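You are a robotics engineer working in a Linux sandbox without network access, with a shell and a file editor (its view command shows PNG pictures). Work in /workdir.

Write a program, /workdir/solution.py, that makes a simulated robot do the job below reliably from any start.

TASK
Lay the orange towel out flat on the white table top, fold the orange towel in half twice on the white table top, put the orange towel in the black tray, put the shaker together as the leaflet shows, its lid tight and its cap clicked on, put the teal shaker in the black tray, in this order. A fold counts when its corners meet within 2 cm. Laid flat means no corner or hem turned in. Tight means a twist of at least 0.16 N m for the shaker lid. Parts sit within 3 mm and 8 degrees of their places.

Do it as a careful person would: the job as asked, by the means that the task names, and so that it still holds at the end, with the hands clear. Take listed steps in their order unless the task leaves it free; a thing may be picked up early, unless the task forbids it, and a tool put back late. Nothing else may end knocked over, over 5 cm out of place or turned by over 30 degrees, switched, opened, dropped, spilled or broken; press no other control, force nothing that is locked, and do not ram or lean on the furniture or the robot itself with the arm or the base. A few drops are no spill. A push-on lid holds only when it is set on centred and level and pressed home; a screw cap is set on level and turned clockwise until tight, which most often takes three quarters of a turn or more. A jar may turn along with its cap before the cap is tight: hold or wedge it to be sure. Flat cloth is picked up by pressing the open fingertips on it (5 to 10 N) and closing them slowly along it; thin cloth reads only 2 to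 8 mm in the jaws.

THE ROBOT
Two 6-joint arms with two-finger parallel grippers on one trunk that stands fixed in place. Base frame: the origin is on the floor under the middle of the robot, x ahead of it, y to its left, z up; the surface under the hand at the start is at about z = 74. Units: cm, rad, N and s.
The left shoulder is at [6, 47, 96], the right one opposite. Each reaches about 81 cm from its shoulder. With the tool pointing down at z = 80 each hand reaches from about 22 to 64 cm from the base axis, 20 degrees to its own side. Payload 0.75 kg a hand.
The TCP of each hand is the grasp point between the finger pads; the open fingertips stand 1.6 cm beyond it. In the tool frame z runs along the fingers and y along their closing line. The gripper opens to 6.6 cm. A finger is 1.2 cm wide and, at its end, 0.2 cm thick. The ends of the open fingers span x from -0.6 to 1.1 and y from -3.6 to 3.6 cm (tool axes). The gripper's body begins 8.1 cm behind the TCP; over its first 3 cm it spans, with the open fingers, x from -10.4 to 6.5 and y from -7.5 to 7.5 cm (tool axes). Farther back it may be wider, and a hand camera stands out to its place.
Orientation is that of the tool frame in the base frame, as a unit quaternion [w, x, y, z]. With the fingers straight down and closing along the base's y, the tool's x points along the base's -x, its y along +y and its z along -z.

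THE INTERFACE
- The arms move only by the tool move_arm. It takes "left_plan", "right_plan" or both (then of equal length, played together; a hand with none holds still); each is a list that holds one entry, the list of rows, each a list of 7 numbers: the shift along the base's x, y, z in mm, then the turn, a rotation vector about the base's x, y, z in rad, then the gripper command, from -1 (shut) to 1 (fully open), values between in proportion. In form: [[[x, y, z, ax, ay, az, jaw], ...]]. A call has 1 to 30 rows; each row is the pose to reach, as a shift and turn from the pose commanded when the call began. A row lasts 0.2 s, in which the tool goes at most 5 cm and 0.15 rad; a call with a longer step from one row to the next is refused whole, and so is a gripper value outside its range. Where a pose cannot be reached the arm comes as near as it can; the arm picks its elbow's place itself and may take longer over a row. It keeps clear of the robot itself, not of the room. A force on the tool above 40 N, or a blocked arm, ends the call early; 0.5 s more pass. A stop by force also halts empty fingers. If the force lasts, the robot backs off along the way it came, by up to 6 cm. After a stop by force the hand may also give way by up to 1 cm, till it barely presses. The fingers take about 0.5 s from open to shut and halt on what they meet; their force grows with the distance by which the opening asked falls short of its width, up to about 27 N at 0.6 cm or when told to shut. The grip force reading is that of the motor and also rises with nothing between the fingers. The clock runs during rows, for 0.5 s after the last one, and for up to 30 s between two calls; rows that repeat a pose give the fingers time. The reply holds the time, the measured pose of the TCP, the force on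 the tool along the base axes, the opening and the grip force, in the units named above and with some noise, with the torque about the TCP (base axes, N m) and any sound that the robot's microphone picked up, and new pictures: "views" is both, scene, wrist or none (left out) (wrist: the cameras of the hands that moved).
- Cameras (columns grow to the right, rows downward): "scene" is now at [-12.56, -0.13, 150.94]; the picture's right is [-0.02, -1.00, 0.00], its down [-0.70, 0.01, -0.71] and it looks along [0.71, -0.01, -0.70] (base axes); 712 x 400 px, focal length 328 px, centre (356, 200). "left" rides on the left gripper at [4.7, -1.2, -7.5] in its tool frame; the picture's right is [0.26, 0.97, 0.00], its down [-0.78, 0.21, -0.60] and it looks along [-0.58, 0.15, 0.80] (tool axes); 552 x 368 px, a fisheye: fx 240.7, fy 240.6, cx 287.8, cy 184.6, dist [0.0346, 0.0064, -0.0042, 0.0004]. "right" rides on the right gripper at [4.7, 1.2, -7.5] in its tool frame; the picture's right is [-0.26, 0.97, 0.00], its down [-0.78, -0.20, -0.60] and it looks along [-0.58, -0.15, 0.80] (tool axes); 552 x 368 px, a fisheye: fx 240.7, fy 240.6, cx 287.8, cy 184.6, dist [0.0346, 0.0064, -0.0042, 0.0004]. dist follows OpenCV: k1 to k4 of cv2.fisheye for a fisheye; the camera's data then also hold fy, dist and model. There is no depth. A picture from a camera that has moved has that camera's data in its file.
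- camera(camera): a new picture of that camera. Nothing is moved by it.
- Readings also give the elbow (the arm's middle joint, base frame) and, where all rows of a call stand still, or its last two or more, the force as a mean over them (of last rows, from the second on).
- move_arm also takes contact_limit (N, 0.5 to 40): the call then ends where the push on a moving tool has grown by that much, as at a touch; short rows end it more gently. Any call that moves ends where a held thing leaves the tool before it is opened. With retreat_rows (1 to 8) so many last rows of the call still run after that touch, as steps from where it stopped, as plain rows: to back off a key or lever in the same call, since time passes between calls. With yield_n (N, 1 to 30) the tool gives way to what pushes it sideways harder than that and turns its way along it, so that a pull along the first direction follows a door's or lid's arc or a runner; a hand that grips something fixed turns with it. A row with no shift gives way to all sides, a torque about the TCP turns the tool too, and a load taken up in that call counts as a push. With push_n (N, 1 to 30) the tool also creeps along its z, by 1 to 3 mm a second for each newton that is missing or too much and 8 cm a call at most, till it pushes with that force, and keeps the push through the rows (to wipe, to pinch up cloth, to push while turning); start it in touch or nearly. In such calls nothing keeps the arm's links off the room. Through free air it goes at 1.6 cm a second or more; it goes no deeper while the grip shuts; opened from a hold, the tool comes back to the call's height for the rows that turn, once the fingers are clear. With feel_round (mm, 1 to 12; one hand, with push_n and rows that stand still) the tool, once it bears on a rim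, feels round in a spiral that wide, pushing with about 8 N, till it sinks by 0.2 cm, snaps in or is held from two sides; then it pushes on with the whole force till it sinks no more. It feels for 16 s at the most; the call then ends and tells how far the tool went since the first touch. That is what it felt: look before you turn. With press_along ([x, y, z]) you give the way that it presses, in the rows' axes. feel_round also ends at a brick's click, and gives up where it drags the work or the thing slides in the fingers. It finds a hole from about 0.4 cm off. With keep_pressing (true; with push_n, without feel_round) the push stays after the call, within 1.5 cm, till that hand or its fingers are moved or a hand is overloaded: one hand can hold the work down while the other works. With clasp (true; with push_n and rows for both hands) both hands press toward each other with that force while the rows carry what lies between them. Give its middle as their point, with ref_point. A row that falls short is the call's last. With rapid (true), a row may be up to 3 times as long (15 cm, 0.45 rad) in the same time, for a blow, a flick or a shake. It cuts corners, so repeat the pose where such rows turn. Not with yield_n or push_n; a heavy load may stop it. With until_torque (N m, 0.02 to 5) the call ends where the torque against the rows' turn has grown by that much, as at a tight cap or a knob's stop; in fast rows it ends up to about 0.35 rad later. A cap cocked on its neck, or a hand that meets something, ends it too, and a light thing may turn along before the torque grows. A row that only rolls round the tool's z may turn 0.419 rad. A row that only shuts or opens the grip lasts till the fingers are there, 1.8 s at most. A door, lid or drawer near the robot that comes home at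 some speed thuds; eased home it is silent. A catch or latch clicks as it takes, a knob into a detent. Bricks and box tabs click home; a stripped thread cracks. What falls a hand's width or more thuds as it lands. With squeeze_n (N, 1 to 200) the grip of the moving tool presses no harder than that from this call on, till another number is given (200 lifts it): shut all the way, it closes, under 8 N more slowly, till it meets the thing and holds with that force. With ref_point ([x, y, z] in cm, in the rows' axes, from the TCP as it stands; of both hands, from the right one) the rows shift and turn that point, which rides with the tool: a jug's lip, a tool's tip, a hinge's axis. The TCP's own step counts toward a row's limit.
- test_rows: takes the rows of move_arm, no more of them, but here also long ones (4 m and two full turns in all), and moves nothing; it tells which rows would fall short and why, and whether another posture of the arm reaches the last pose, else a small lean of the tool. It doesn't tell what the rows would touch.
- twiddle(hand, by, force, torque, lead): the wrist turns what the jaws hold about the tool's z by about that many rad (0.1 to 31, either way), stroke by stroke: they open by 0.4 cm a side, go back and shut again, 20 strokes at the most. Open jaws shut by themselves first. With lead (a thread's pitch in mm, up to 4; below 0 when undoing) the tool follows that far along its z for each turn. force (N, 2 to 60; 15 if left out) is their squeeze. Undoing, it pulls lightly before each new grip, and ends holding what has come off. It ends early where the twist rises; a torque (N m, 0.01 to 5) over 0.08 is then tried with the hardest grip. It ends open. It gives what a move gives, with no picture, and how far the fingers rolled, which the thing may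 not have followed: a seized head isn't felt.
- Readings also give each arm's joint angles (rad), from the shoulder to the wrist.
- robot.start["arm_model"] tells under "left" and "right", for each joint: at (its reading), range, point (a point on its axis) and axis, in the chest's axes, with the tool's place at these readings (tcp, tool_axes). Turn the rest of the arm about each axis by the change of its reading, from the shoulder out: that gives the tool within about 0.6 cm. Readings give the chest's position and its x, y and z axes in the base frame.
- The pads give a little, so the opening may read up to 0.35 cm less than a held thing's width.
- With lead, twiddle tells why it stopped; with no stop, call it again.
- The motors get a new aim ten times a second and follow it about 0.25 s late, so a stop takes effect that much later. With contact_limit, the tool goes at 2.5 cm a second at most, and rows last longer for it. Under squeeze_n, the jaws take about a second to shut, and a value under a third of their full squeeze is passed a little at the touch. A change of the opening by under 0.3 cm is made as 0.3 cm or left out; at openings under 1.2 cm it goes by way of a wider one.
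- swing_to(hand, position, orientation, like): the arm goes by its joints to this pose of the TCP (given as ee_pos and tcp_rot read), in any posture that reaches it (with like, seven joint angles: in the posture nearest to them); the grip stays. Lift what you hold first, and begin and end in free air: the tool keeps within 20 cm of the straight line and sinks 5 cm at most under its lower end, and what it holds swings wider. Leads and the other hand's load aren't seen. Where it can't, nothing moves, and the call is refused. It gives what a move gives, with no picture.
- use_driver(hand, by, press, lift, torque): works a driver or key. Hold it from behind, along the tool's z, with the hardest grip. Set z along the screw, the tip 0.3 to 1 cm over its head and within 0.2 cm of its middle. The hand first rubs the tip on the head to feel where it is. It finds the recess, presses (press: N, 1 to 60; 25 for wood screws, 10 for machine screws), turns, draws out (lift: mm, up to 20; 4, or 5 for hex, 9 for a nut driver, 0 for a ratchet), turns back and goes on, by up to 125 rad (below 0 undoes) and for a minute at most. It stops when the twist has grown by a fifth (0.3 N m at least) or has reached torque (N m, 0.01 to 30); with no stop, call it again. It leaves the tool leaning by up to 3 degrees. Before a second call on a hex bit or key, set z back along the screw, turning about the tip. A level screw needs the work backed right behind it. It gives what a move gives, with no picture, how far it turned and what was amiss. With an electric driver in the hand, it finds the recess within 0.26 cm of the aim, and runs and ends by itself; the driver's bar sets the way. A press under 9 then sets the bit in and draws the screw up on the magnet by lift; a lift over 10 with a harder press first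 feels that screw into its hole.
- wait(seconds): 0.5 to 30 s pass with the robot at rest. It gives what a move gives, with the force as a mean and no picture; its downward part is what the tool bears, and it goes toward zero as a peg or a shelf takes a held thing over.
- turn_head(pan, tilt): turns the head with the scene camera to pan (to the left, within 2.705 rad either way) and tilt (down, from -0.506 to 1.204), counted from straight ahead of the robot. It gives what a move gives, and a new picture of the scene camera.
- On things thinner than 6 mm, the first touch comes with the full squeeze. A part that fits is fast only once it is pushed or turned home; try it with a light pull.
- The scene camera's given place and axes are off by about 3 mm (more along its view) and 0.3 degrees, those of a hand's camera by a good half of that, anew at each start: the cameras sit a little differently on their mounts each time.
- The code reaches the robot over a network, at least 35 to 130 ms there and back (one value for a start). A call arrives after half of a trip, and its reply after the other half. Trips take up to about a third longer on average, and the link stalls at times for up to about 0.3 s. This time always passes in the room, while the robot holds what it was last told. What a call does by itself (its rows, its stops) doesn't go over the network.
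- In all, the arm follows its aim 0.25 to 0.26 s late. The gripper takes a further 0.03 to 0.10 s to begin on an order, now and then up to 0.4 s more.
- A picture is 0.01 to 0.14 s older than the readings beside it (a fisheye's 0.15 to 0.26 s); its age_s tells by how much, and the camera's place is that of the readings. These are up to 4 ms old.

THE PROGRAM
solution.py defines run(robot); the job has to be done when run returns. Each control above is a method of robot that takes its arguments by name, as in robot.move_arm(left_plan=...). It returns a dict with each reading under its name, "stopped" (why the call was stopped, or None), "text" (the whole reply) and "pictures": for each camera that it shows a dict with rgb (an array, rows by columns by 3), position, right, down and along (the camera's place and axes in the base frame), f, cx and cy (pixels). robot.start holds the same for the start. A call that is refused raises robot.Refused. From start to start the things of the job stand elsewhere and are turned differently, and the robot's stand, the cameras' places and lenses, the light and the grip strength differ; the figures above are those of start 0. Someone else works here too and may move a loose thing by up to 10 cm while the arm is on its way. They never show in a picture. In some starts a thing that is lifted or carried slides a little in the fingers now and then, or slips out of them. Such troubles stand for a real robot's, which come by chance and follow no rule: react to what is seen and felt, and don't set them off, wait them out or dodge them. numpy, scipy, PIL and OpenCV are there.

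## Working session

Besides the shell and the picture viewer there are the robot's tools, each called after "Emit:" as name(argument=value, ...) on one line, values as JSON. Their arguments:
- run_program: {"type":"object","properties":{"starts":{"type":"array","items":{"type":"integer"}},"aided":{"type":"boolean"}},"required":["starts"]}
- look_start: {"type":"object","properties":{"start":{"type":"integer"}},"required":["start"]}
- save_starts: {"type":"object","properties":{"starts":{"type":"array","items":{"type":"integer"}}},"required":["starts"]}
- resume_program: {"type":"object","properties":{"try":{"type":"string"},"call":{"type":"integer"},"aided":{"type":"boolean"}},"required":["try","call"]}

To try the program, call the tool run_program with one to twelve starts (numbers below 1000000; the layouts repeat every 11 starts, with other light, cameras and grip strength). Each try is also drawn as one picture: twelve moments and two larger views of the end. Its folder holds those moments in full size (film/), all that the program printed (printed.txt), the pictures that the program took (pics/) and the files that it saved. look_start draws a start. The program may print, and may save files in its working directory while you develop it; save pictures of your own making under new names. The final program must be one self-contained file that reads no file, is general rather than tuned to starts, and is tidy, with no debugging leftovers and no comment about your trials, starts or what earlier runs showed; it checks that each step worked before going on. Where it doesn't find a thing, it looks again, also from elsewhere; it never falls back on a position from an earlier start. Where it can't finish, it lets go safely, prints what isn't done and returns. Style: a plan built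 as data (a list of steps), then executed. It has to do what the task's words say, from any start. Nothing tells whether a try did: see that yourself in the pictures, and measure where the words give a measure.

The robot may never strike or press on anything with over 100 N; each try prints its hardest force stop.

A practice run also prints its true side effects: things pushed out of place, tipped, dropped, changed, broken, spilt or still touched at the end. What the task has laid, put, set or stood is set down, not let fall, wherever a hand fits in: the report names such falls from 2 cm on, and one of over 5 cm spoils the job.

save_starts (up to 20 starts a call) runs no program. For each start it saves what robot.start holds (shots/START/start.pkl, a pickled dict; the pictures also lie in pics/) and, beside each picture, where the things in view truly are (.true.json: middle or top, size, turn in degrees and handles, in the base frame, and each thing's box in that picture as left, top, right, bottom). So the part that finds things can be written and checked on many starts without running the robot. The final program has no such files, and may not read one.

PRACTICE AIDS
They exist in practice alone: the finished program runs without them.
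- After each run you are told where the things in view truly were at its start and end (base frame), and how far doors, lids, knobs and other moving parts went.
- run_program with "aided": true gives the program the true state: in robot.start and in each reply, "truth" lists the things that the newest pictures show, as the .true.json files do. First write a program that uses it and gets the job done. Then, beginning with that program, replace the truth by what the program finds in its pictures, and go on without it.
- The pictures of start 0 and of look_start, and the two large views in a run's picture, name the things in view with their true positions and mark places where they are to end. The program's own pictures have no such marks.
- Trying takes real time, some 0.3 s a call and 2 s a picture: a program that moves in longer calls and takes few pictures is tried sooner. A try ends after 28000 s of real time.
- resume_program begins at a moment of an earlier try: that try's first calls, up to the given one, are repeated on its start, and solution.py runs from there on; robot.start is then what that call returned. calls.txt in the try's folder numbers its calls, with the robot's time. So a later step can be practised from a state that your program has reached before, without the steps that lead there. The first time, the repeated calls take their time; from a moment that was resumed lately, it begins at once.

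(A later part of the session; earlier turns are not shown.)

Emit:
run_program(starts=[46,47,48,49,50,51,52,53,54,55,56,57], aided=true)

```text
start 46: the program ran to its end; ended at 1496 s after 822 calls; force stops 2, the hardest at 40 N; side effects: none; picture: runs/058_start46/film.png
truly, at the start (base frame, cm): orange towel middle [62.3, 12.7, 76.6], its own corners [[65.9, 21.6, 74.3], [59.9, 7.1, 74.3], [56.5, -2.1, 74.3], [67.8, 22.6, 75.3]], 23% lying open; white table top top [59.5, -9.0, 74.0], turned -90.0 degrees; black tray top [56.2, -45.7, 74.4], turned -88.0 degrees; teal shaker middle [47.0, 10.4, 81.5], turned -54.0 degrees; whisk ball middle [38.8, 8.2, 75.8], turned -98.0 degrees; yellow strainer middle [35.0, 29.1, 75.1], turned -82.0 degrees; carry ring middle [47.4, 30.8, 74.4], turned 14.0 degrees; shaker lid middle [60.6, 28.3, 76.3], turned 106.0 degrees; spout cap middle [44.4, 18.6, 74.8], turned 104.0 degrees; blue tap lever middle [42.7, 44.7, 74.8], turned -90.0 degrees
truly, at the end (base frame, cm): orange towel middle [53.9, -46.7, 75.6], its own corners [[42.9, -51.3, 75.3], [42.8, -53.7, 74.7], [43.6, -54.2, 75.4], [43.0, -52.3, 74.9]], 27% lying open; white table top top [59.5, -9.0, 74.0], turned -90.0 degrees; black tray top [56.2, -45.7, 74.4], turned -88.0 degrees; teal shaker middle [70.3, -38.7, 81.9], turned -61.0 degrees; carry ring middle [70.9, -39.7, 87.6], turned -57.0 degrees; shaker lid middle [70.3, -38.7, 90.4], turned -168.0 degrees; spout cap middle [70.3, -38.7, 92.3], turned 66.0 degrees; orange seal cup middle [41.5, 57.3, 74.6], turned -90.0 degrees; orange seal cup middle [41.5, 51.8, 74.6], turned -90.0 degrees; blue tap lever middle [42.7, 44.7, 74.8], turned -90.0 degrees; folded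 blue t-shirt middle [44.5, -72.7, 79.2], turned -90.0 degrees; folded blue t-shirt middle [44.5, -73.2, 77.1], turned -89.0 degrees; folded blue t-shirt middle [44.5, -72.7, 75.0], turned -91.0 degrees; screw bonnet middle [52.5, 57.8, 74.8], turned 90.0 degrees; screw bonnet middle [52.5, 50.8, 74.8], turned 90.0 degrees; white tap lever middle [51.7, 44.7, 74.8], turned -90.0 degrees

start 47: the program ran to its end; ended at 1322 s after 754 calls; force stops 0; side effects: none; picture: runs/058_start47/film.png
truly, at the start (base frame, cm): orange towel middle [62.2, 12.5, 76.7], its own corners [[65.8, 21.8, 74.3], [59.8, 7.1, 74.3], [56.1, -2.1, 74.3], [67.3, 22.3, 74.4]], 22% lying open; white table top top [59.5, -9.0, 74.0], turned -90.0 degrees; black tray top [50.7, -39.1, 74.4], turned -77.0 degrees; teal shaker middle [51.6, 17.8, 81.5], turned -91.0 degrees; whisk ball middle [35.8, 14.2, 75.8], turned -89.0 degrees; yellow strainer middle [30.7, 30.5, 75.1], turned -76.0 degrees; carry ring middle [43.5, 31.6, 74.4], turned 0.0 degrees; shaker lid middle [60.8, 25.7, 76.3], turned 56.0 degrees; spout cap middle [48.4, 24.9, 74.8], turned 82.0 degrees; orange seal cup middle [41.5, 57.3, 74.6], turned -90.0 degrees; coil spring middle [46.5, 57.2, 74.7], turned -90.0 degrees; orange seal cup middle [41.5, 51.8, 74.6], turned -90.0 degrees; screw bonnet middle [52.5, 57.8, 74.8], turned 90.0 degrees; coil spring middle [46.5, 51.7, 74.7], turned -90.0 degrees; tap body middle [51.8, 90.8, 77.2], turned -90.0 degrees; valve stem middle [43.0, 96.7, 78.1], turned -90.0 degrees
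truly, at the end (base frame, cm): orange towel middle [49.4, -40.5, 75.6], its own corners [[38.5, -46.0, 74.7], [39.0, -47.4, 76.9], [38.1, -47.1, 76.1], [37.9, -47.0, 75.5]], 26% lying open; white table top top [59.5, -9.0, 74.0], turned -90.0 degrees; black tray top [50.7, -39.1, 74.4], turned -77.0 degrees; teal shaker middle [64.9, -42.9, 81.9], turned -107.0 degrees; carry ring middle [64.7, -44.1, 87.6], turned -101.0 degrees; shaker lid middle [64.9, -42.9, 90.4], turned 135.0 degrees; spout cap middle [64.9, -42.9, 92.3], turned -13.0 degrees; orange seal cup middle [41.5, 57.3, 74.6], turned -90.0 degrees; orange seal cup middle [41.5, 51.8, 74.6], turned -90.0 degrees; blue tap lever middle [42.7, 44.7, 74.8], turned -90.0 degrees; folded blue t-shirt middle [44.5, -72.7, 79.2], turned -90.0 degrees; folded blue t-shirt middle [44.5, -73.2, 77.1], turned -89.0 degrees; screw bonnet middle [52.5, 57.8, 74.8], turned 90.0 degrees; screw bonnet middle [52.5, 50.8, 74.8], turned 90.0 degrees; folded blue t-shirt middle [44.5, -72.7, 75.0], turned -91.0 degrees; white tap lever middle [51.7, 44.7, 74.8], turned -90.0 degrees

start 48: the program ran to its end; ended at 1375 s after 774 calls; force stops 1, the hardest at 40 N; side effects: none; picture: runs/058_start48/film.png
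truly, at the start (base frame, cm): orange towel middle [62.3, 12.7, 76.5], its own corners [[65.9, 21.6, 74.3], [59.9, 7.1, 74.3], [56.4, -2.1, 74.3], [67.5, 23.1, 74.3]], 23% lying open; white table top top [59.5, -9.0, 74.0], turned -90.0 degrees; black tray top [50.0, -40.0, 74.4], turned -104.0 degrees; teal shaker middle [51.1, 17.7, 81.5], turned -92.0 degrees; whisk ball middle [33.6, 19.8, 75.8], turned -63.0 degrees; yellow strainer middle [31.3, 27.2, 75.1], turned -84.0 degrees; carry ring middle [44.0, 32.9, 74.4], turned 14.0 degrees; shaker lid middle [56.1, 28.0, 76.3], turned 105.0 degrees; spout cap middle [41.4, 14.7, 74.8], turned 89.0 degrees; black tray middle [50.0, -40.0, 75.4], turned -104.0 degrees; blue tap lever middle [42.7, 44.7, 74.8], turned -90.0 degrees
truly, at the end (base frame, cm): orange towel middle [47.1, -39.8, 75.6], its own corners [[34.6, -42.3, 75.3], [34.6, -41.9, 75.8], [35.0, -42.3, 76.9], [35.0, -42.5, 74.7]], 26% lying open; white table top top [59.5, -9.0, 74.0], turned -90.0 degrees; black tray top [50.0, -40.0, 74.4], turned -104.0 degrees; teal shaker middle [60.9, -49.8, 81.9], turned -111.0 degrees; carry ring middle [60.5, -51.0, 87.6], turned -108.0 degrees; shaker lid middle [60.9, -49.8, 90.4], turned -156.0 degrees; spout cap middle [60.9, -49.8, 92.3], turned -56.0 degrees; orange seal cup middle [41.5, 57.3, 74.6], turned -90.0 degrees; orange seal cup middle [41.5, 51.8, 74.6], turned -90.0 degrees; blue tap lever middle [42.7, 44.7, 74.8], turned -90.0 degrees; folded blue t-shirt middle [44.5, -72.7, 79.2], turned -90.0 degrees; folded blue t-shirt middle [44.5, -73.2, 77.1], turned -89.0 degrees; folded blue t-shirt middle [44.5, -72.7, 75.0], turned -91.0 degrees; screw bonnet middle [52.5, 57.8, 74.8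], turned 90.0 degrees; screw bonnet middle [52.5, 50.8, 74.8], turned 90.0 degrees; white tap lever middle [51.7, 44.7, 74.8], turned -90.0 degrees

start 49: the program ran to its end; ended at 1300 s after 771 calls; force stops 0; side effects: none; picture: runs/058_start49/film.png
truly, at the start (base frame, cm): orange towel middle [62.4, 12.7, 76.5], its own corners [[65.9, 21.6, 74.3], [59.9, 7.1, 74.3], [56.5, -2.1, 74.3], [67.2, 23.3, 74.3]], 24% lying open; white table top top [59.5, -9.0, 74.0], turned -90.0 degrees; black tray top [53.4, -43.9, 74.4], turned -83.0 degrees; teal shaker middle [46.9, 9.5, 81.5], turned -69.0 degrees; whisk ball middle [31.6, 16.2, 75.8], turned -83.0 degrees; yellow strainer middle [30.2, 26.7, 75.1], turned -68.0 degrees; carry ring middle [50.7, 18.9, 74.4], turned -14.0 degrees; shaker lid middle [55.1, 28.3, 76.3], turned 77.0 degrees; spout cap middle [41.3, 24.6, 74.8], turned 93.0 degrees
truly, at the end (base frame, cm): orange towel middle [51.4, -44.4, 75.6], its own corners [[40.9, -51.0, 75.3], [41.0, -52.1, 76.2], [42.0, -52.9, 76.9], [40.9, -50.8, 74.7]], 27% lying open; white table top top [59.5, -9.0, 74.0], turned -90.0 degrees; black tray top [53.4, -43.9, 74.4], turned -83.0 degrees; teal shaker middle [67.0, -46.6, 81.9], turned -81.0 degrees; carry ring middle [67.2, -47.9, 87.6], turned -80.0 degrees; shaker lid middle [67.0, -46.6, 90.4], turned 159.0 degrees; spout cap middle [67.0, -46.6, 92.3], turned 11.0 degrees; orange seal cup middle [41.5, 57.3, 74.6], turned -90.0 degrees; orange seal cup middle [41.5, 51.8, 74.6], turned -90.0 degrees; blue tap lever middle [42.7, 44.7, 74.8], turned -90.0 degrees; folded blue t-shirt middle [44.5, -72.7, 79.2], turned -90.0 degrees; folded blue t-shirt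 middle [44.5, -73.2, 77.1], turned -89.0 degrees; folded blue t-shirt middle [44.5, -72.7, 75.0], turned -91.0 degrees; screw bonnet middle [52.5, 57.8, 74.8], turned 90.0 degrees; screw bonnet middle [52.5, 50.8, 74.8], turned 90.0 degrees; white tap lever middle [51.7, 44.7, 74.8], turned -90.0 degrees

start 50: the program ran to its end; ended at 2191 s after 1218 calls; force stops 8, the hardest at 45 N; side effects: none; picture: runs/058_start50/film.png
truly, at the start (base frame, cm): orange towel middle [62.5, 12.7, 76.5], its own corners [[65.9, 21.6, 74.3], [59.9, 7.1, 74.3], [56.5, -2.1, 74.3], [67.2, 23.5, 74.3]], 24% lying open; white table top top [59.5, -9.0, 74.0], turned -90.0 degrees; black tray top [59.6, -39.9, 74.4], turned -86.0 degrees; teal shaker middle [50.9, 14.9, 81.5], turned -68.0 degrees; whisk ball middle [34.8, 9.5, 75.8], turned -126.0 degrees; yellow strainer middle [40.7, 34.2, 75.1], turned -69.0 degrees; carry ring middle [51.5, 25.1, 74.4], turned -1.0 degrees; shaker lid middle [63.5, 32.0, 76.3], turned 53.0 degrees; spout cap middle [42.3, 23.1, 74.8], turned 67.0 degrees
truly, at the end (base frame, cm): orange towel middle [56.6, -41.0, 75.6], its own corners [[46.2, -47.3, 75.3], [45.8, -47.8, 75.9], [45.8, -47.8, 76.7], [46.1, -47.4, 74.7]], 25% lying open; white table top top [59.5, -9.0, 74.0], turned -90.0 degrees; black tray top [59.6, -39.9, 74.4], turned -86.0 degrees; teal shaker middle [36.3, 5.7, 81.5], turned -11.0 degrees; carry ring middle [37.5, 5.5, 87.2], turned -7.0 degrees; shaker lid middle [36.3, 5.7, 90.0], turned -161.0 degrees; spout cap middle [36.3, 5.7, 91.9], turned 34.0 degrees; orange seal cup middle [41.5, 57.3, 74.6], turned -90.0 degrees; orange seal cup middle [41.5, 51.8, 74.6],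 turned -90.0 degrees; folded blue t-shirt middle [44.5, -72.7, 79.2], turned -90.0 degrees; blue tap lever middle [42.7, 44.7, 74.8], turned -90.0 degrees; folded blue t-shirt middle [44.5, -73.2, 77.1], turned -89.0 degrees; folded blue t-shirt middle [44.5, -72.7, 75.0], turned -91.0 degrees; screw bonnet middle [52.5, 57.8, 74.8], turned 90.0 degrees; screw bonnet middle [52.5, 50.8, 74.8], turned 90.0 degrees; white tap lever middle [51.7, 44.7, 74.8], turned -90.0 degrees

start 51: the program ran to its end; ended at 1261 s after 731 calls; force stops 3, the hardest at 48 N; side effects: none; picture: runs/058_start51/film.png
truly, at the start (base frame, cm): orange towel middle [62.5, 12.7, 76.5], its own corners [[65.9, 21.6, 74.3], [59.9, 7.1, 74.3], [56.5, -2.1, 74.3], [67.2, 23.5, 74.3]], 24% lying open; white table top top [59.5, -9.0, 74.0], turned -90.0 degrees; black tray top [46.1, -43.7, 74.4], turned -97.0 degrees; teal shaker middle [37.5, 13.1, 81.5], turned -81.0 degrees; whisk ball middle [29.5, 18.0, 75.8], turned -103.0 degrees; yellow strainer middle [36.9, 27.5, 75.1], turned -66.0 degrees; carry ring middle [50.6, 32.4, 74.4], turned -37.0 degrees; shaker lid middle [65.0, 31.1, 76.3], turned 123.0 degrees; spout cap middle [53.6, 18.7, 74.8], turned 100.0 degrees; black tray middle [46.1, -43.7, 75.4], turned -97.0 degrees
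truly, at the end (base frame, cm): orange towel middle [43.4, -43.8, 75.6], its own corners [[31.7, -48.3, 74.7], [32.1, -48.3, 77.2], [30.9, -48.0, 75.8], [31.1, -47.8, 75.2]], 26% lying open; white table top top [59.5, -9.0, 74.0], turned -90.0 degrees; black tray top [46.1, -43.7, 74.4], turned -97.0 degrees; teal shaker middle [57.0, -50.5, 81.9], turned -119.0 degrees; carry ring middle [56.4, -51.5, 87.6], turned -116.0 degrees; shaker lid middle [57.0, -50.5, 90.4], turned -159.0 degrees; spout cap middle [57.0, -50.5, 92.3], turned 1.0 degrees; orange seal cup middle [41.5, 57.3, 74.6], turned -90.0 degrees; orange seal cup middle [41.5, 51.8, 74.6], turned -90.0 degrees; blue tap lever middle [42.7, 44.7, 74.8], turned -90.0 degrees; folded blue t-shirt middle [44.5, -72.7, 79.2], turned -90.0 degrees; black tray middle [46.1, -43.7, 75.4], turned -97.0 degrees; folded blue t-shirt middle [44.5, -73.2, 77.1], turned -89.0 degrees; screw bonnet middle [52.5, 57.8, 74.8], turned 90.0 degrees; screw bonnet middle [52.5, 50.8, 74.8], turned 90.0 degrees; folded blue t-shirt middle [44.5, -72.7, 75.0], turned -91.0 degrees

start 52: the program ran to its end; ended at 1528 s after 879 calls; force stops 1, the hardest at 40 N; side effects: none; picture: runs/058_start52/film.png
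truly, at the start (base frame, cm): orange towel middle [62.3, 12.7, 76.5], its own corners [[65.9, 21.6, 74.3], [59.9, 7.2, 74.3], [56.4, -2.1, 74.3], [67.7, 22.8, 74.3]], 23% lying open; white table top top [59.5, -9.0, 74.0], turned -90.0 degrees; black tray top [46.0, -38.6, 74.4], turned -83.0 degrees; teal shaker middle [50.2, 12.2, 81.5], turned -94.0 degrees; whisk ball middle [33.1, 12.0, 75.8], turned -61.0 degrees; yellow strainer middle [34.8, 28.4, 75.1], turned -75.0 degrees; carry ring middle [45.8, 30.5, 74.4], turned -28.0 degrees; shaker lid middle [57.3, 29.5, 76.3], turned 76.0 degrees; spout cap middle [46.1, 18.9, 74.8], turned 68.0 degrees; black tray middle [46.0, -38.6, 75.4], turned -83.0 degrees
truly, at the end (base frame, cm): orange towel middle [44.1, -39.8, 75.6], its own corners [[33.1, -46.3, 75.2], [33.1, -46.7, 76.0], [33.8, -46.8, 76.7], [33.3, -46.6, 74.7]], 26% lying open; white table top top [59.5, -9.0, 74.0], turned -90.0 degrees; black tray top [46.0, -38.6, 74.4], turned -83.0 degrees; teal shaker middle [60.6, -43.9, 81.9], turned -107.0 degrees; carry ring middle [60.3, -45.0, 87.6], turned -105.0 degrees; shaker lid middle [60.6, -43.9, 90.4], turned 164.0 degrees; spout cap middle [60.6, -43.9, 92.3], turned -23.0 degrees; orange seal cup middle [41.5, 57.3, 74.6], turned -90.0 degrees; orange seal cup middle [41.5, 51.8, 74.6], turned -90.0 degrees; blue tap lever middle [42.7, 44.8, 74.8], turned -90.0 degrees; folded blue t-shirt middle [44.5, -72.7, 79.2], turned -90.0 degrees; folded blue t-shirt middle [44.6, -73.2, 77.1], turned -89.0 degrees; folded blue t-shirt middle [44.5, -72.6, 75.0], turned -91.0 degrees; screw bonnet middle [52.5, 57.8, 74.8], turned 90.0 degrees; screw bonnet middle [52.5, 50.8, 74.8], turned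 90.0 degrees; black tray middle [46.0, -38.6, 75.4], turned -83.0 degrees

start 53: the program ran to its end; ended at 1743 s after 957 calls; force stops 2, the hardest at 52 N; side effects: none; picture: runs/058_start53/film.png
truly, at the start (base frame, cm): orange towel middle [62.2, 12.7, 76.7], its own corners [[65.9, 21.6, 74.3], [59.9, 7.1, 74.3], [56.4, -2.1, 74.3], [68.5, 22.0, 78.6]], 22% lying open; white table top top [59.5, -9.0, 74.0], turned -90.0 degrees; black tray top [47.0, -41.1, 74.4], turned -92.0 degrees; teal shaker middle [50.3, 18.1, 81.5], turned -95.0 degrees; whisk ball middle [38.1, 11.6, 75.8], turned -92.0 degrees; yellow strainer middle [30.5, 17.2, 75.1], turned -126.0 degrees; carry ring middle [45.1, 33.6, 74.4], turned 1.0 degrees; shaker lid middle [59.2, 30.8, 76.3], turned 54.0 degrees; spout cap middle [39.6, 22.5, 74.8], turned 93.0 degrees; black tray middle [47.0, -41.1, 75.4], turned -92.0 degrees
truly, at the end (base frame, cm): orange towel middle [44.3, -42.3, 75.7], its own corners [[32.8, -45.2, 75.9], [32.4, -46.7, 75.2], [32.8, -46.4, 74.7], [32.0, -46.1, 77.9]], 25% lying open; white table top top [59.5, -9.0, 74.0], turned -90.0 degrees; black tray top [47.0, -41.1, 74.4], turned -92.0 degrees; teal shaker middle [59.7, -48.3, 81.9], turned -114.0 degrees; carry ring middle [59.3, -49.4, 87.6], turned -109.0 degrees; shaker lid middle [59.7, -48.3, 90.4], turned 139.0 degrees; spout cap middle [59.7, -48.3, 92.3], turned 46.0 degrees; orange seal cup middle [41.5, 57.3, 74.6], turned -90.0 degrees; orange seal cup middle [41.5, 51.8, 74.6], turned -90.0 degrees; blue tap lever middle [42.7, 44.7, 74.8], turned -90.0 degrees; folded blue t-shirt middle [44.5, -72.7, 79.2], turned -90.0 degrees; folded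 blue t-shirt middle [44.5, -73.2, 77.1], turned -89.0 degrees; folded blue t-shirt middle [44.5, -72.7, 75.0], turned -91.0 degrees; black tray middle [47.0, -41.1, 75.4], turned -92.0 degrees; screw bonnet middle [52.5, 57.8, 74.8], turned 90.0 degrees; screw bonnet middle [52.5, 50.8, 74.8], turned 90.0 degrees

start 54: the program ran to its end; ended at 1345 s after 758 calls; force stops 2, the hardest at 43 N; side effects: none; picture: runs/058_start54/film.png
truly, at the start (base frame, cm): orange towel middle [62.5, 12.7, 76.5], its own corners [[65.9, 21.6, 74.3], [59.9, 7.1, 74.3], [56.5, -2.1, 74.3], [67.2, 23.5, 74.3]], 24% lying open; white table top top [59.5, -9.0, 74.0], turned -90.0 degrees; black tray top [49.9, -41.2, 74.4], turned -97.0 degrees; teal shaker middle [44.3, 12.9, 81.5], turned -69.0 degrees; whisk ball middle [36.9, 22.1, 75.8], turned -103.0 degrees; yellow strainer middle [44.3, 30.7, 75.1], turned -95.0 degrees; carry ring middle [53.5, 25.0, 74.4], turned -10.0 degrees; shaker lid middle [65.9, 32.3, 76.3], turned 58.0 degrees; spout cap middle [32.7, 11.9, 74.8], turned 91.0 degrees; orange seal cup middle [41.5, 57.3, 74.6], turned -90.0 degrees; coil spring middle [46.5, 57.2, 74.7], turned -90.0 degrees; orange seal cup middle [41.5, 51.8, 74.6], turned -90.0 degrees; screw bonnet middle [52.5, 57.8, 74.8], turned 90.0 degrees; coil spring middle [46.5, 51.7, 74.7], turned -90.0 degrees; valve stem middle [43.0, 96.7, 78.1], turned -90.0 degrees; screw bonnet middle [52.5, 50.8, 74.8], turned 90.0 degrees
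truly, at the end (base frame, cm): orange towel middle [46.5, -41.6, 75.6], its own corners [[34.6, -45.8, 75.4], [34.7, -45.7, 76.0], [34.8, -45.7, 77.7], [35.1, -45.6, 74.8]], 26% lying open; white table top top [59.5, -9.0, 74.0], turned -90.0 degrees; black tray top [49.9, -41.2, 74.4], turned -97.0 degrees; teal shaker middle [61.0, -48.3, 81.9], turned -114.0 degrees; carry ring middle [60.5, -49.4, 87.6], turned -113.0 degrees; shaker lid middle [61.0, -48.3, 90.4], turned 137.0 degrees; spout cap middle [61.0, -48.3, 92.3], turned -30.0 degrees; orange seal cup middle [41.5, 57.3, 74.6], turned -90.0 degrees; orange seal cup middle [41.5, 51.8, 74.6], turned -90.0 degrees; blue tap lever middle [42.7, 44.7, 74.8], turned -90.0 degrees; coil spring middle [46.5, 57.2, 74.7], turned -90.0 degrees; folded blue t-shirt middle [44.5, -72.7, 79.2], turned -90.0 degrees; folded blue t-shirt middle [44.5, -73.2, 77.1], turned -89.0 degrees; screw bonnet middle [52.5, 57.8, 74.8], turned 90.0 degrees; screw bonnet middle [52.5, 50.8, 74.8], turned 90.0 degrees; folded blue t-shirt middle [44.5, -72.7, 75.0], turned -91.0 degrees

start 55: the program ran to its end; ended at 1094 s after 580 calls; force stops 3, the hardest at 44 N; side effects: none; picture: runs/058_start55/film.png
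truly, at the start (base frame, cm): orange towel middle [62.5, 12.7, 76.5], its own corners [[65.9, 21.6, 74.3], [59.9, 7.1, 74.3], [56.5, -2.1, 74.3], [67.2, 23.5, 74.3]], 24% lying open; white table top top [59.5, -9.0, 74.0], turned -90.0 degrees; black tray top [52.1, -42.5, 74.4], turned -99.0 degrees; teal shaker middle [49.6, 15.8, 81.5], turned -106.0 degrees; whisk ball middle [41.0, 9.6, 75.8], turned -88.0 degrees; yellow strainer middle [34.0, 34.8, 75.1], turned -79.0 degrees; carry ring middle [44.3, 30.1, 74.4], turned 16.0 degrees; shaker lid middle [54.9, 27.5, 76.3], turned 87.0 degrees; spout cap middle [35.7, 11.7, 74.8], turned 89.0 degrees; orange seal cup middle [41.5, 57.3, 74.6], turned -90.0 degrees; coil spring middle [46.5, 57.2, 74.7], turned -90.0 degrees; orange seal cup middle [41.5, 51.8, 74.6], turned -90.0 degrees; screw bonnet middle [52.5, 57.8, 74.8], turned 90.0 degrees; coil spring middle [46.5, 51.7, 74.7], turned -90.0 degrees; tap body middle [51.8, 90.8, 77.2], turned -90.0 degrees; valve stem middle [43.0, 96.7, 78.1], turned -90.0 degrees
truly, at the end (base frame, cm): orange towel middle [38.7, -3.4, 74.6], its own corners [[32.2, 18.9, 74.9], [32.2, -24.7, 75.6], [32.3, -25.9, 74.5], [32.2, 18.5, 74.3]], 52% lying open; white table top top [59.5, -9.0, 74.0], turned -90.0 degrees; black tray top [52.1, -42.5, 74.4], turned -99.0 degrees; teal shaker middle [60.3, 34.5, 81.5], turned -110.0 degrees; whisk ball middle [29.5, 27.4, 75.8], turned -95.0 degrees; yellow strainer middle [34.0, 34.8, 75.1], turned -79.0 degrees; carry ring middle [44.3, 30.1, 74.4], turned 16.0 degrees; shaker lid middle [54.9, 27.5, 76.3], turned 87.0 degrees; spout cap middle [52.1, 36.0, 74.8], turned 51.0 degrees; orange seal cup middle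 [41.5, 57.3, 74.6], turned -90.0 degrees; orange seal cup middle [41.5, 51.8, 74.6], turned -90.0 degrees; blue tap lever middle [42.7, 44.7, 74.8], turned -90.0 degrees; folded blue t-shirt middle [44.5, -72.7, 79.2], turned -90.0 degrees; folded blue t-shirt middle [44.5, -73.2, 77.1], turned -89.0 degrees; folded blue t-shirt middle [44.5, -72.7, 75.0], turned -91.0 degrees; screw bonnet middle [52.5, 57.8, 74.8], turned 90.0 degrees

start 56: the program ran to its end; ended at 1382 s after 777 calls; force stops 1, the hardest at 43 N; side effects: none; picture: runs/058_start56/film.png
truly, at the start (base frame, cm): orange towel middle [62.4, 12.2, 76.4], its own corners [[65.6, 22.9, 74.3], [59.7, 7.6, 74.3], [52.9, -2.4, 74.3], [67.5, 23.6, 78.5]], 29% lying open; white table top top [59.5, -9.0, 74.0], turned -90.0 degrees; black tray top [50.9, -41.2, 74.4], turned -83.0 degrees; teal shaker middle [37.6, 13.9, 81.5], turned -70.0 degrees; whisk ball middle [44.9, 15.8, 75.8], turned -97.0 degrees; yellow strainer middle [29.0, 27.5, 75.1], turned -95.0 degrees; carry ring middle [44.7, 30.0, 74.4], turned 34.0 degrees; shaker lid middle [55.2, 30.7, 76.3], turned 71.0 degrees; spout cap middle [53.3, 20.9, 74.8], turned 96.0 degrees; black tray middle [50.9, -41.2, 75.4], turned -83.0 degrees
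truly, at the end (base frame, cm): orange towel middle [49.0, -42.3, 75.7], its own corners [[37.7, -48.5, 74.8], [38.8, -48.8, 76.7], [38.3, -48.9, 75.9], [37.7, -47.8, 75.8]], 26% lying open; white table top top [59.5, -9.0, 74.0], turned -90.0 degrees; black tray top [50.9, -41.2, 74.4], turned -83.0 degrees; teal shaker middle [63.0, -33.2, 81.9], turned -93.0 degrees; carry ring middle [63.0, -34.4, 87.6], turned -88.0 degrees; shaker lid middle [63.0, -33.2, 90.4], turned 176.0 degrees; spout cap middle [63.0, -33.2, 92.3], turned -9.0 degrees; orange seal cup middle [41.5, 57.3, 74.6], turned -90.0 degrees; orange seal cup middle [41.5, 51.8, 74.6], turned -90.0 degrees; folded blue t-shirt middle [44.5, -72.7, 79.2], turned -90.0 degrees; blue tap lever middle [42.7, 44.7, 74.8], turned -90.0 degrees; folded blue t-shirt middle [44.5, -73.2, 77.1], turned -89.0 degrees; folded blue t-shirt middle [44.5, -72.7, 75.0], turned -91.0 degrees; screw bonnet middle [52.5, 57.8, 74.8], turned 90.0 degrees; screw bonnet middle [52.5, 50.8, 74.8], turned 90.0 degrees; white tap lever middle [51.7, 44.7, 74.8], turned -90.0 degrees

start 57: the program ran to its end; ended at 1375 s after 798 calls; force stops 0; side effects: none; picture: runs/058_start57/film.png
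truly, at the start (base frame, cm): orange towel middle [62.3, 12.7, 76.6], its own corners [[65.9, 21.6, 74.3], [59.8, 7.2, 74.3], [56.5, -2.1, 74.3], [67.8, 22.6, 75.3]], 23% lying open; white table top top [59.5, -9.0, 74.0], turned -90.0 degrees; black tray top [56.2, -45.7, 74.4], turned -88.0 degrees; teal shaker middle [47.0, 10.4, 81.5], turned -54.0 degrees; whisk ball middle [38.8, 8.2, 75.8], turned -98.0 degrees; yellow strainer middle [35.0, 29.1, 75.1], turned -82.0 degrees; carry ring middle [47.4, 30.8, 74.4], turned 14.0 degrees; shaker lid middle [60.6, 28.3, 76.3], turned 106.0 degrees; spout cap middle [44.4, 18.7, 74.8], turned 104.0 degrees; black tray middle [56.2, -45.7, 75.4], turned -88.0 degrees; blue tap lever middle [42.7, 44.8, 74.8], turned -90.0 degrees
truly, at the end (base frame, cm): orange towel middle [54.4, -46.1, 75.6], its own corners [[42.8, -51.2, 75.4], [43.0, -51.1, 76.2], [43.2, -51.6, 76.9], [43.3, -51.0, 74.8]], 26% lying open; white table top top [59.5, -9.0, 74.0], turned -90.0 degrees; black tray top [56.2, -45.7, 74.4], turned -88.0 degrees; teal shaker middle [69.5, -38.8, 81.9], turned -51.0 degrees; carry ring middle [70.2, -39.8, 87.6], turned -52.0 degrees; shaker lid middle [69.5, -38.8, 90.4], turned -163.0 degrees; spout cap middle [69.5, -38.8, 92.3], turned 64.0 degrees; orange seal cup middle [41.5, 57.3, 74.6], turned -90.0 degrees; orange seal cup middle [41.5, 51.8, 74.6], turned -90.0 degrees; folded blue t-shirt middle [44.5, -72.7, 79.2], turned -90.0 degrees; blue tap lever middle [42.7, 44.8, 74.8], turned -90.0 degrees; folded blue t-shirt middle [44.6, -73.2, 77.1], turned -89.0 degrees; folded blue t-shirt middle [44.5, -72.6, 75.0], turned -91.0 degrees; screw bonnet middle [52.5, 57.8, 74.8],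 turned 90.0 degrees; screw bonnet middle [52.5, 50.8, 74.8], turned 90.0 degrees; white tap lever middle [51.7, 44.8, 74.8], turned -90.0 degrees
```

```bash
cd /workdir; for k in 46 49 50 55; do echo "== $k"; grep -E "^CHECK|^trouble|^LATE" runs/058_start$k/log.txt | cut -c1-170; done
```

```text
== 46
CHECK calibrate True c61 t132
CHECK make_room True c155 t274
CHECK spread False c238 t460 open 0.93
CHECK spread False c322 t636 open 0.96
CHECK spread True c353 t700 open 0.98
CHECK fold_lengthwise True c391 t765 gaps [1.53 1.78]
CHECK fold_crosswise True c423 t829 gaps [0.4  1.   1.4  1.58 1.68 1.75]
CHECK stow_towel True c482 t954 gaps [0.94 1.   1.41 1.99 2.4  2.98]
CHECK stand_bottle True c508 t994
CHECK ball True c568 t1086
CHECK ring True c619 t1157
CHECK strainer True c665 t1219
CHECK lid True c710 t1281
CHECK screw_lid True c758 t1389
CHECK cap True c802 t1451
CHECK stow_shaker True c822 t1496
== 49
CHECK calibrate True c60 t128
CHECK make_room True c122 t223
CHECK spread False c206 t398 open 0.91
CHECK spread True c238 t461 open 0.98
CHECK fold_lengthwise True c282 t522 gaps [0.45 1.02]
CHECK fold_crosswise True c324 t608 gaps [0.42 0.5  0.85 1.17 1.42 1.84]
CHECK stow_towel True c382 t721 gaps [0.2  1.1  1.28 1.3  2.2  2.37]
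CHECK stand_bottle True c410 t765
CHECK ball True c466 t847
CHECK ring True c504 t899
CHECK strainer True c545 t952
CHECK lid True c664 t1101
CHECK screw_lid True c712 t1206
CHECK cap True c751 t1256
CHECK stow_shaker True c771 t1300
== 50
CHECK calibrate True c61 t129
CHECK make_room True c140 t252
CHECK spread False c221 t416 open 0.53
CHECK spread False c305 t585 open 0.94
CHECK spread False c388 t757 open 0.88
CHECK spread False c419 t819 open 0.9
CHECK spread False c451 t880 open 0.88
CHECK spread False c483 t941 open 0.89
CHECK spread False c565 t1102 open 0.89
CHECK spread False c598 t1168 open 1.0
CHECK spread True c630 t1230 open 1.0
CHECK fold_lengthwise True c680 t1321 gaps [0.32 1.35]
CHECK fold_crosswise True c732 t1416 gaps [0.1  0.2  0.3  1.   1.02 1.08]
CHECK stow_towel True c790 t1533 gaps [0.   0.14 0.5  0.5  0.64 0.64]
CHECK stand_bottle True c814 t1569
CHECK ball True c866 t1646
CHECK ring True c949 t1752
CHECK strainer True c986 t1799
CHECK lid True c1022 t1846
CHECK screw_lid True c1069 t1952
trouble: the left hand cannot reach [37.  6. 97.]
trouble: the cap is not to be found
trouble: the cap is not to be found
trouble: the cap is not to be found
== 55
CHECK calibrate True c61 t132
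CHECK make_room True c136 t249
CHECK spread False c221 t418 open 0.63
CHECK spread False c307 t590 open 0.42
CHECK spread False c391 t765 open 0.96
CHECK spread False c422 t827 open 0.99
CHECK spread True c454 t896 open 1.0
CHECK fold_lengthwise True c492 t956 gaps [0.4 1.2]
trouble: a corner of the towel cannot be got at
CHECK fold_lengthwise True c506 t977 gaps [0.4 1.2]
trouble: a corner of the towel cannot be got at
CHECK fold_lengthwise True c520 t998 gaps [0.4 1.2]
trouble: a corner of the towel cannot be got at
CHECK fold_lengthwise True c534 t1018 gaps [0.4 1.2]
trouble: a corner of the towel cannot be got at
CHECK fold_lengthwise True c548 t1040 gaps [0.4 1.2]
trouble: a corner of the towel cannot be got at
CHECK fold_lengthwise True c562 t1061 gaps [0.4 1.2]
trouble: a corner of the towel cannot be got at
CHECK fold_lengthwise True c576 t1082 gaps [0.4 1.2]
```

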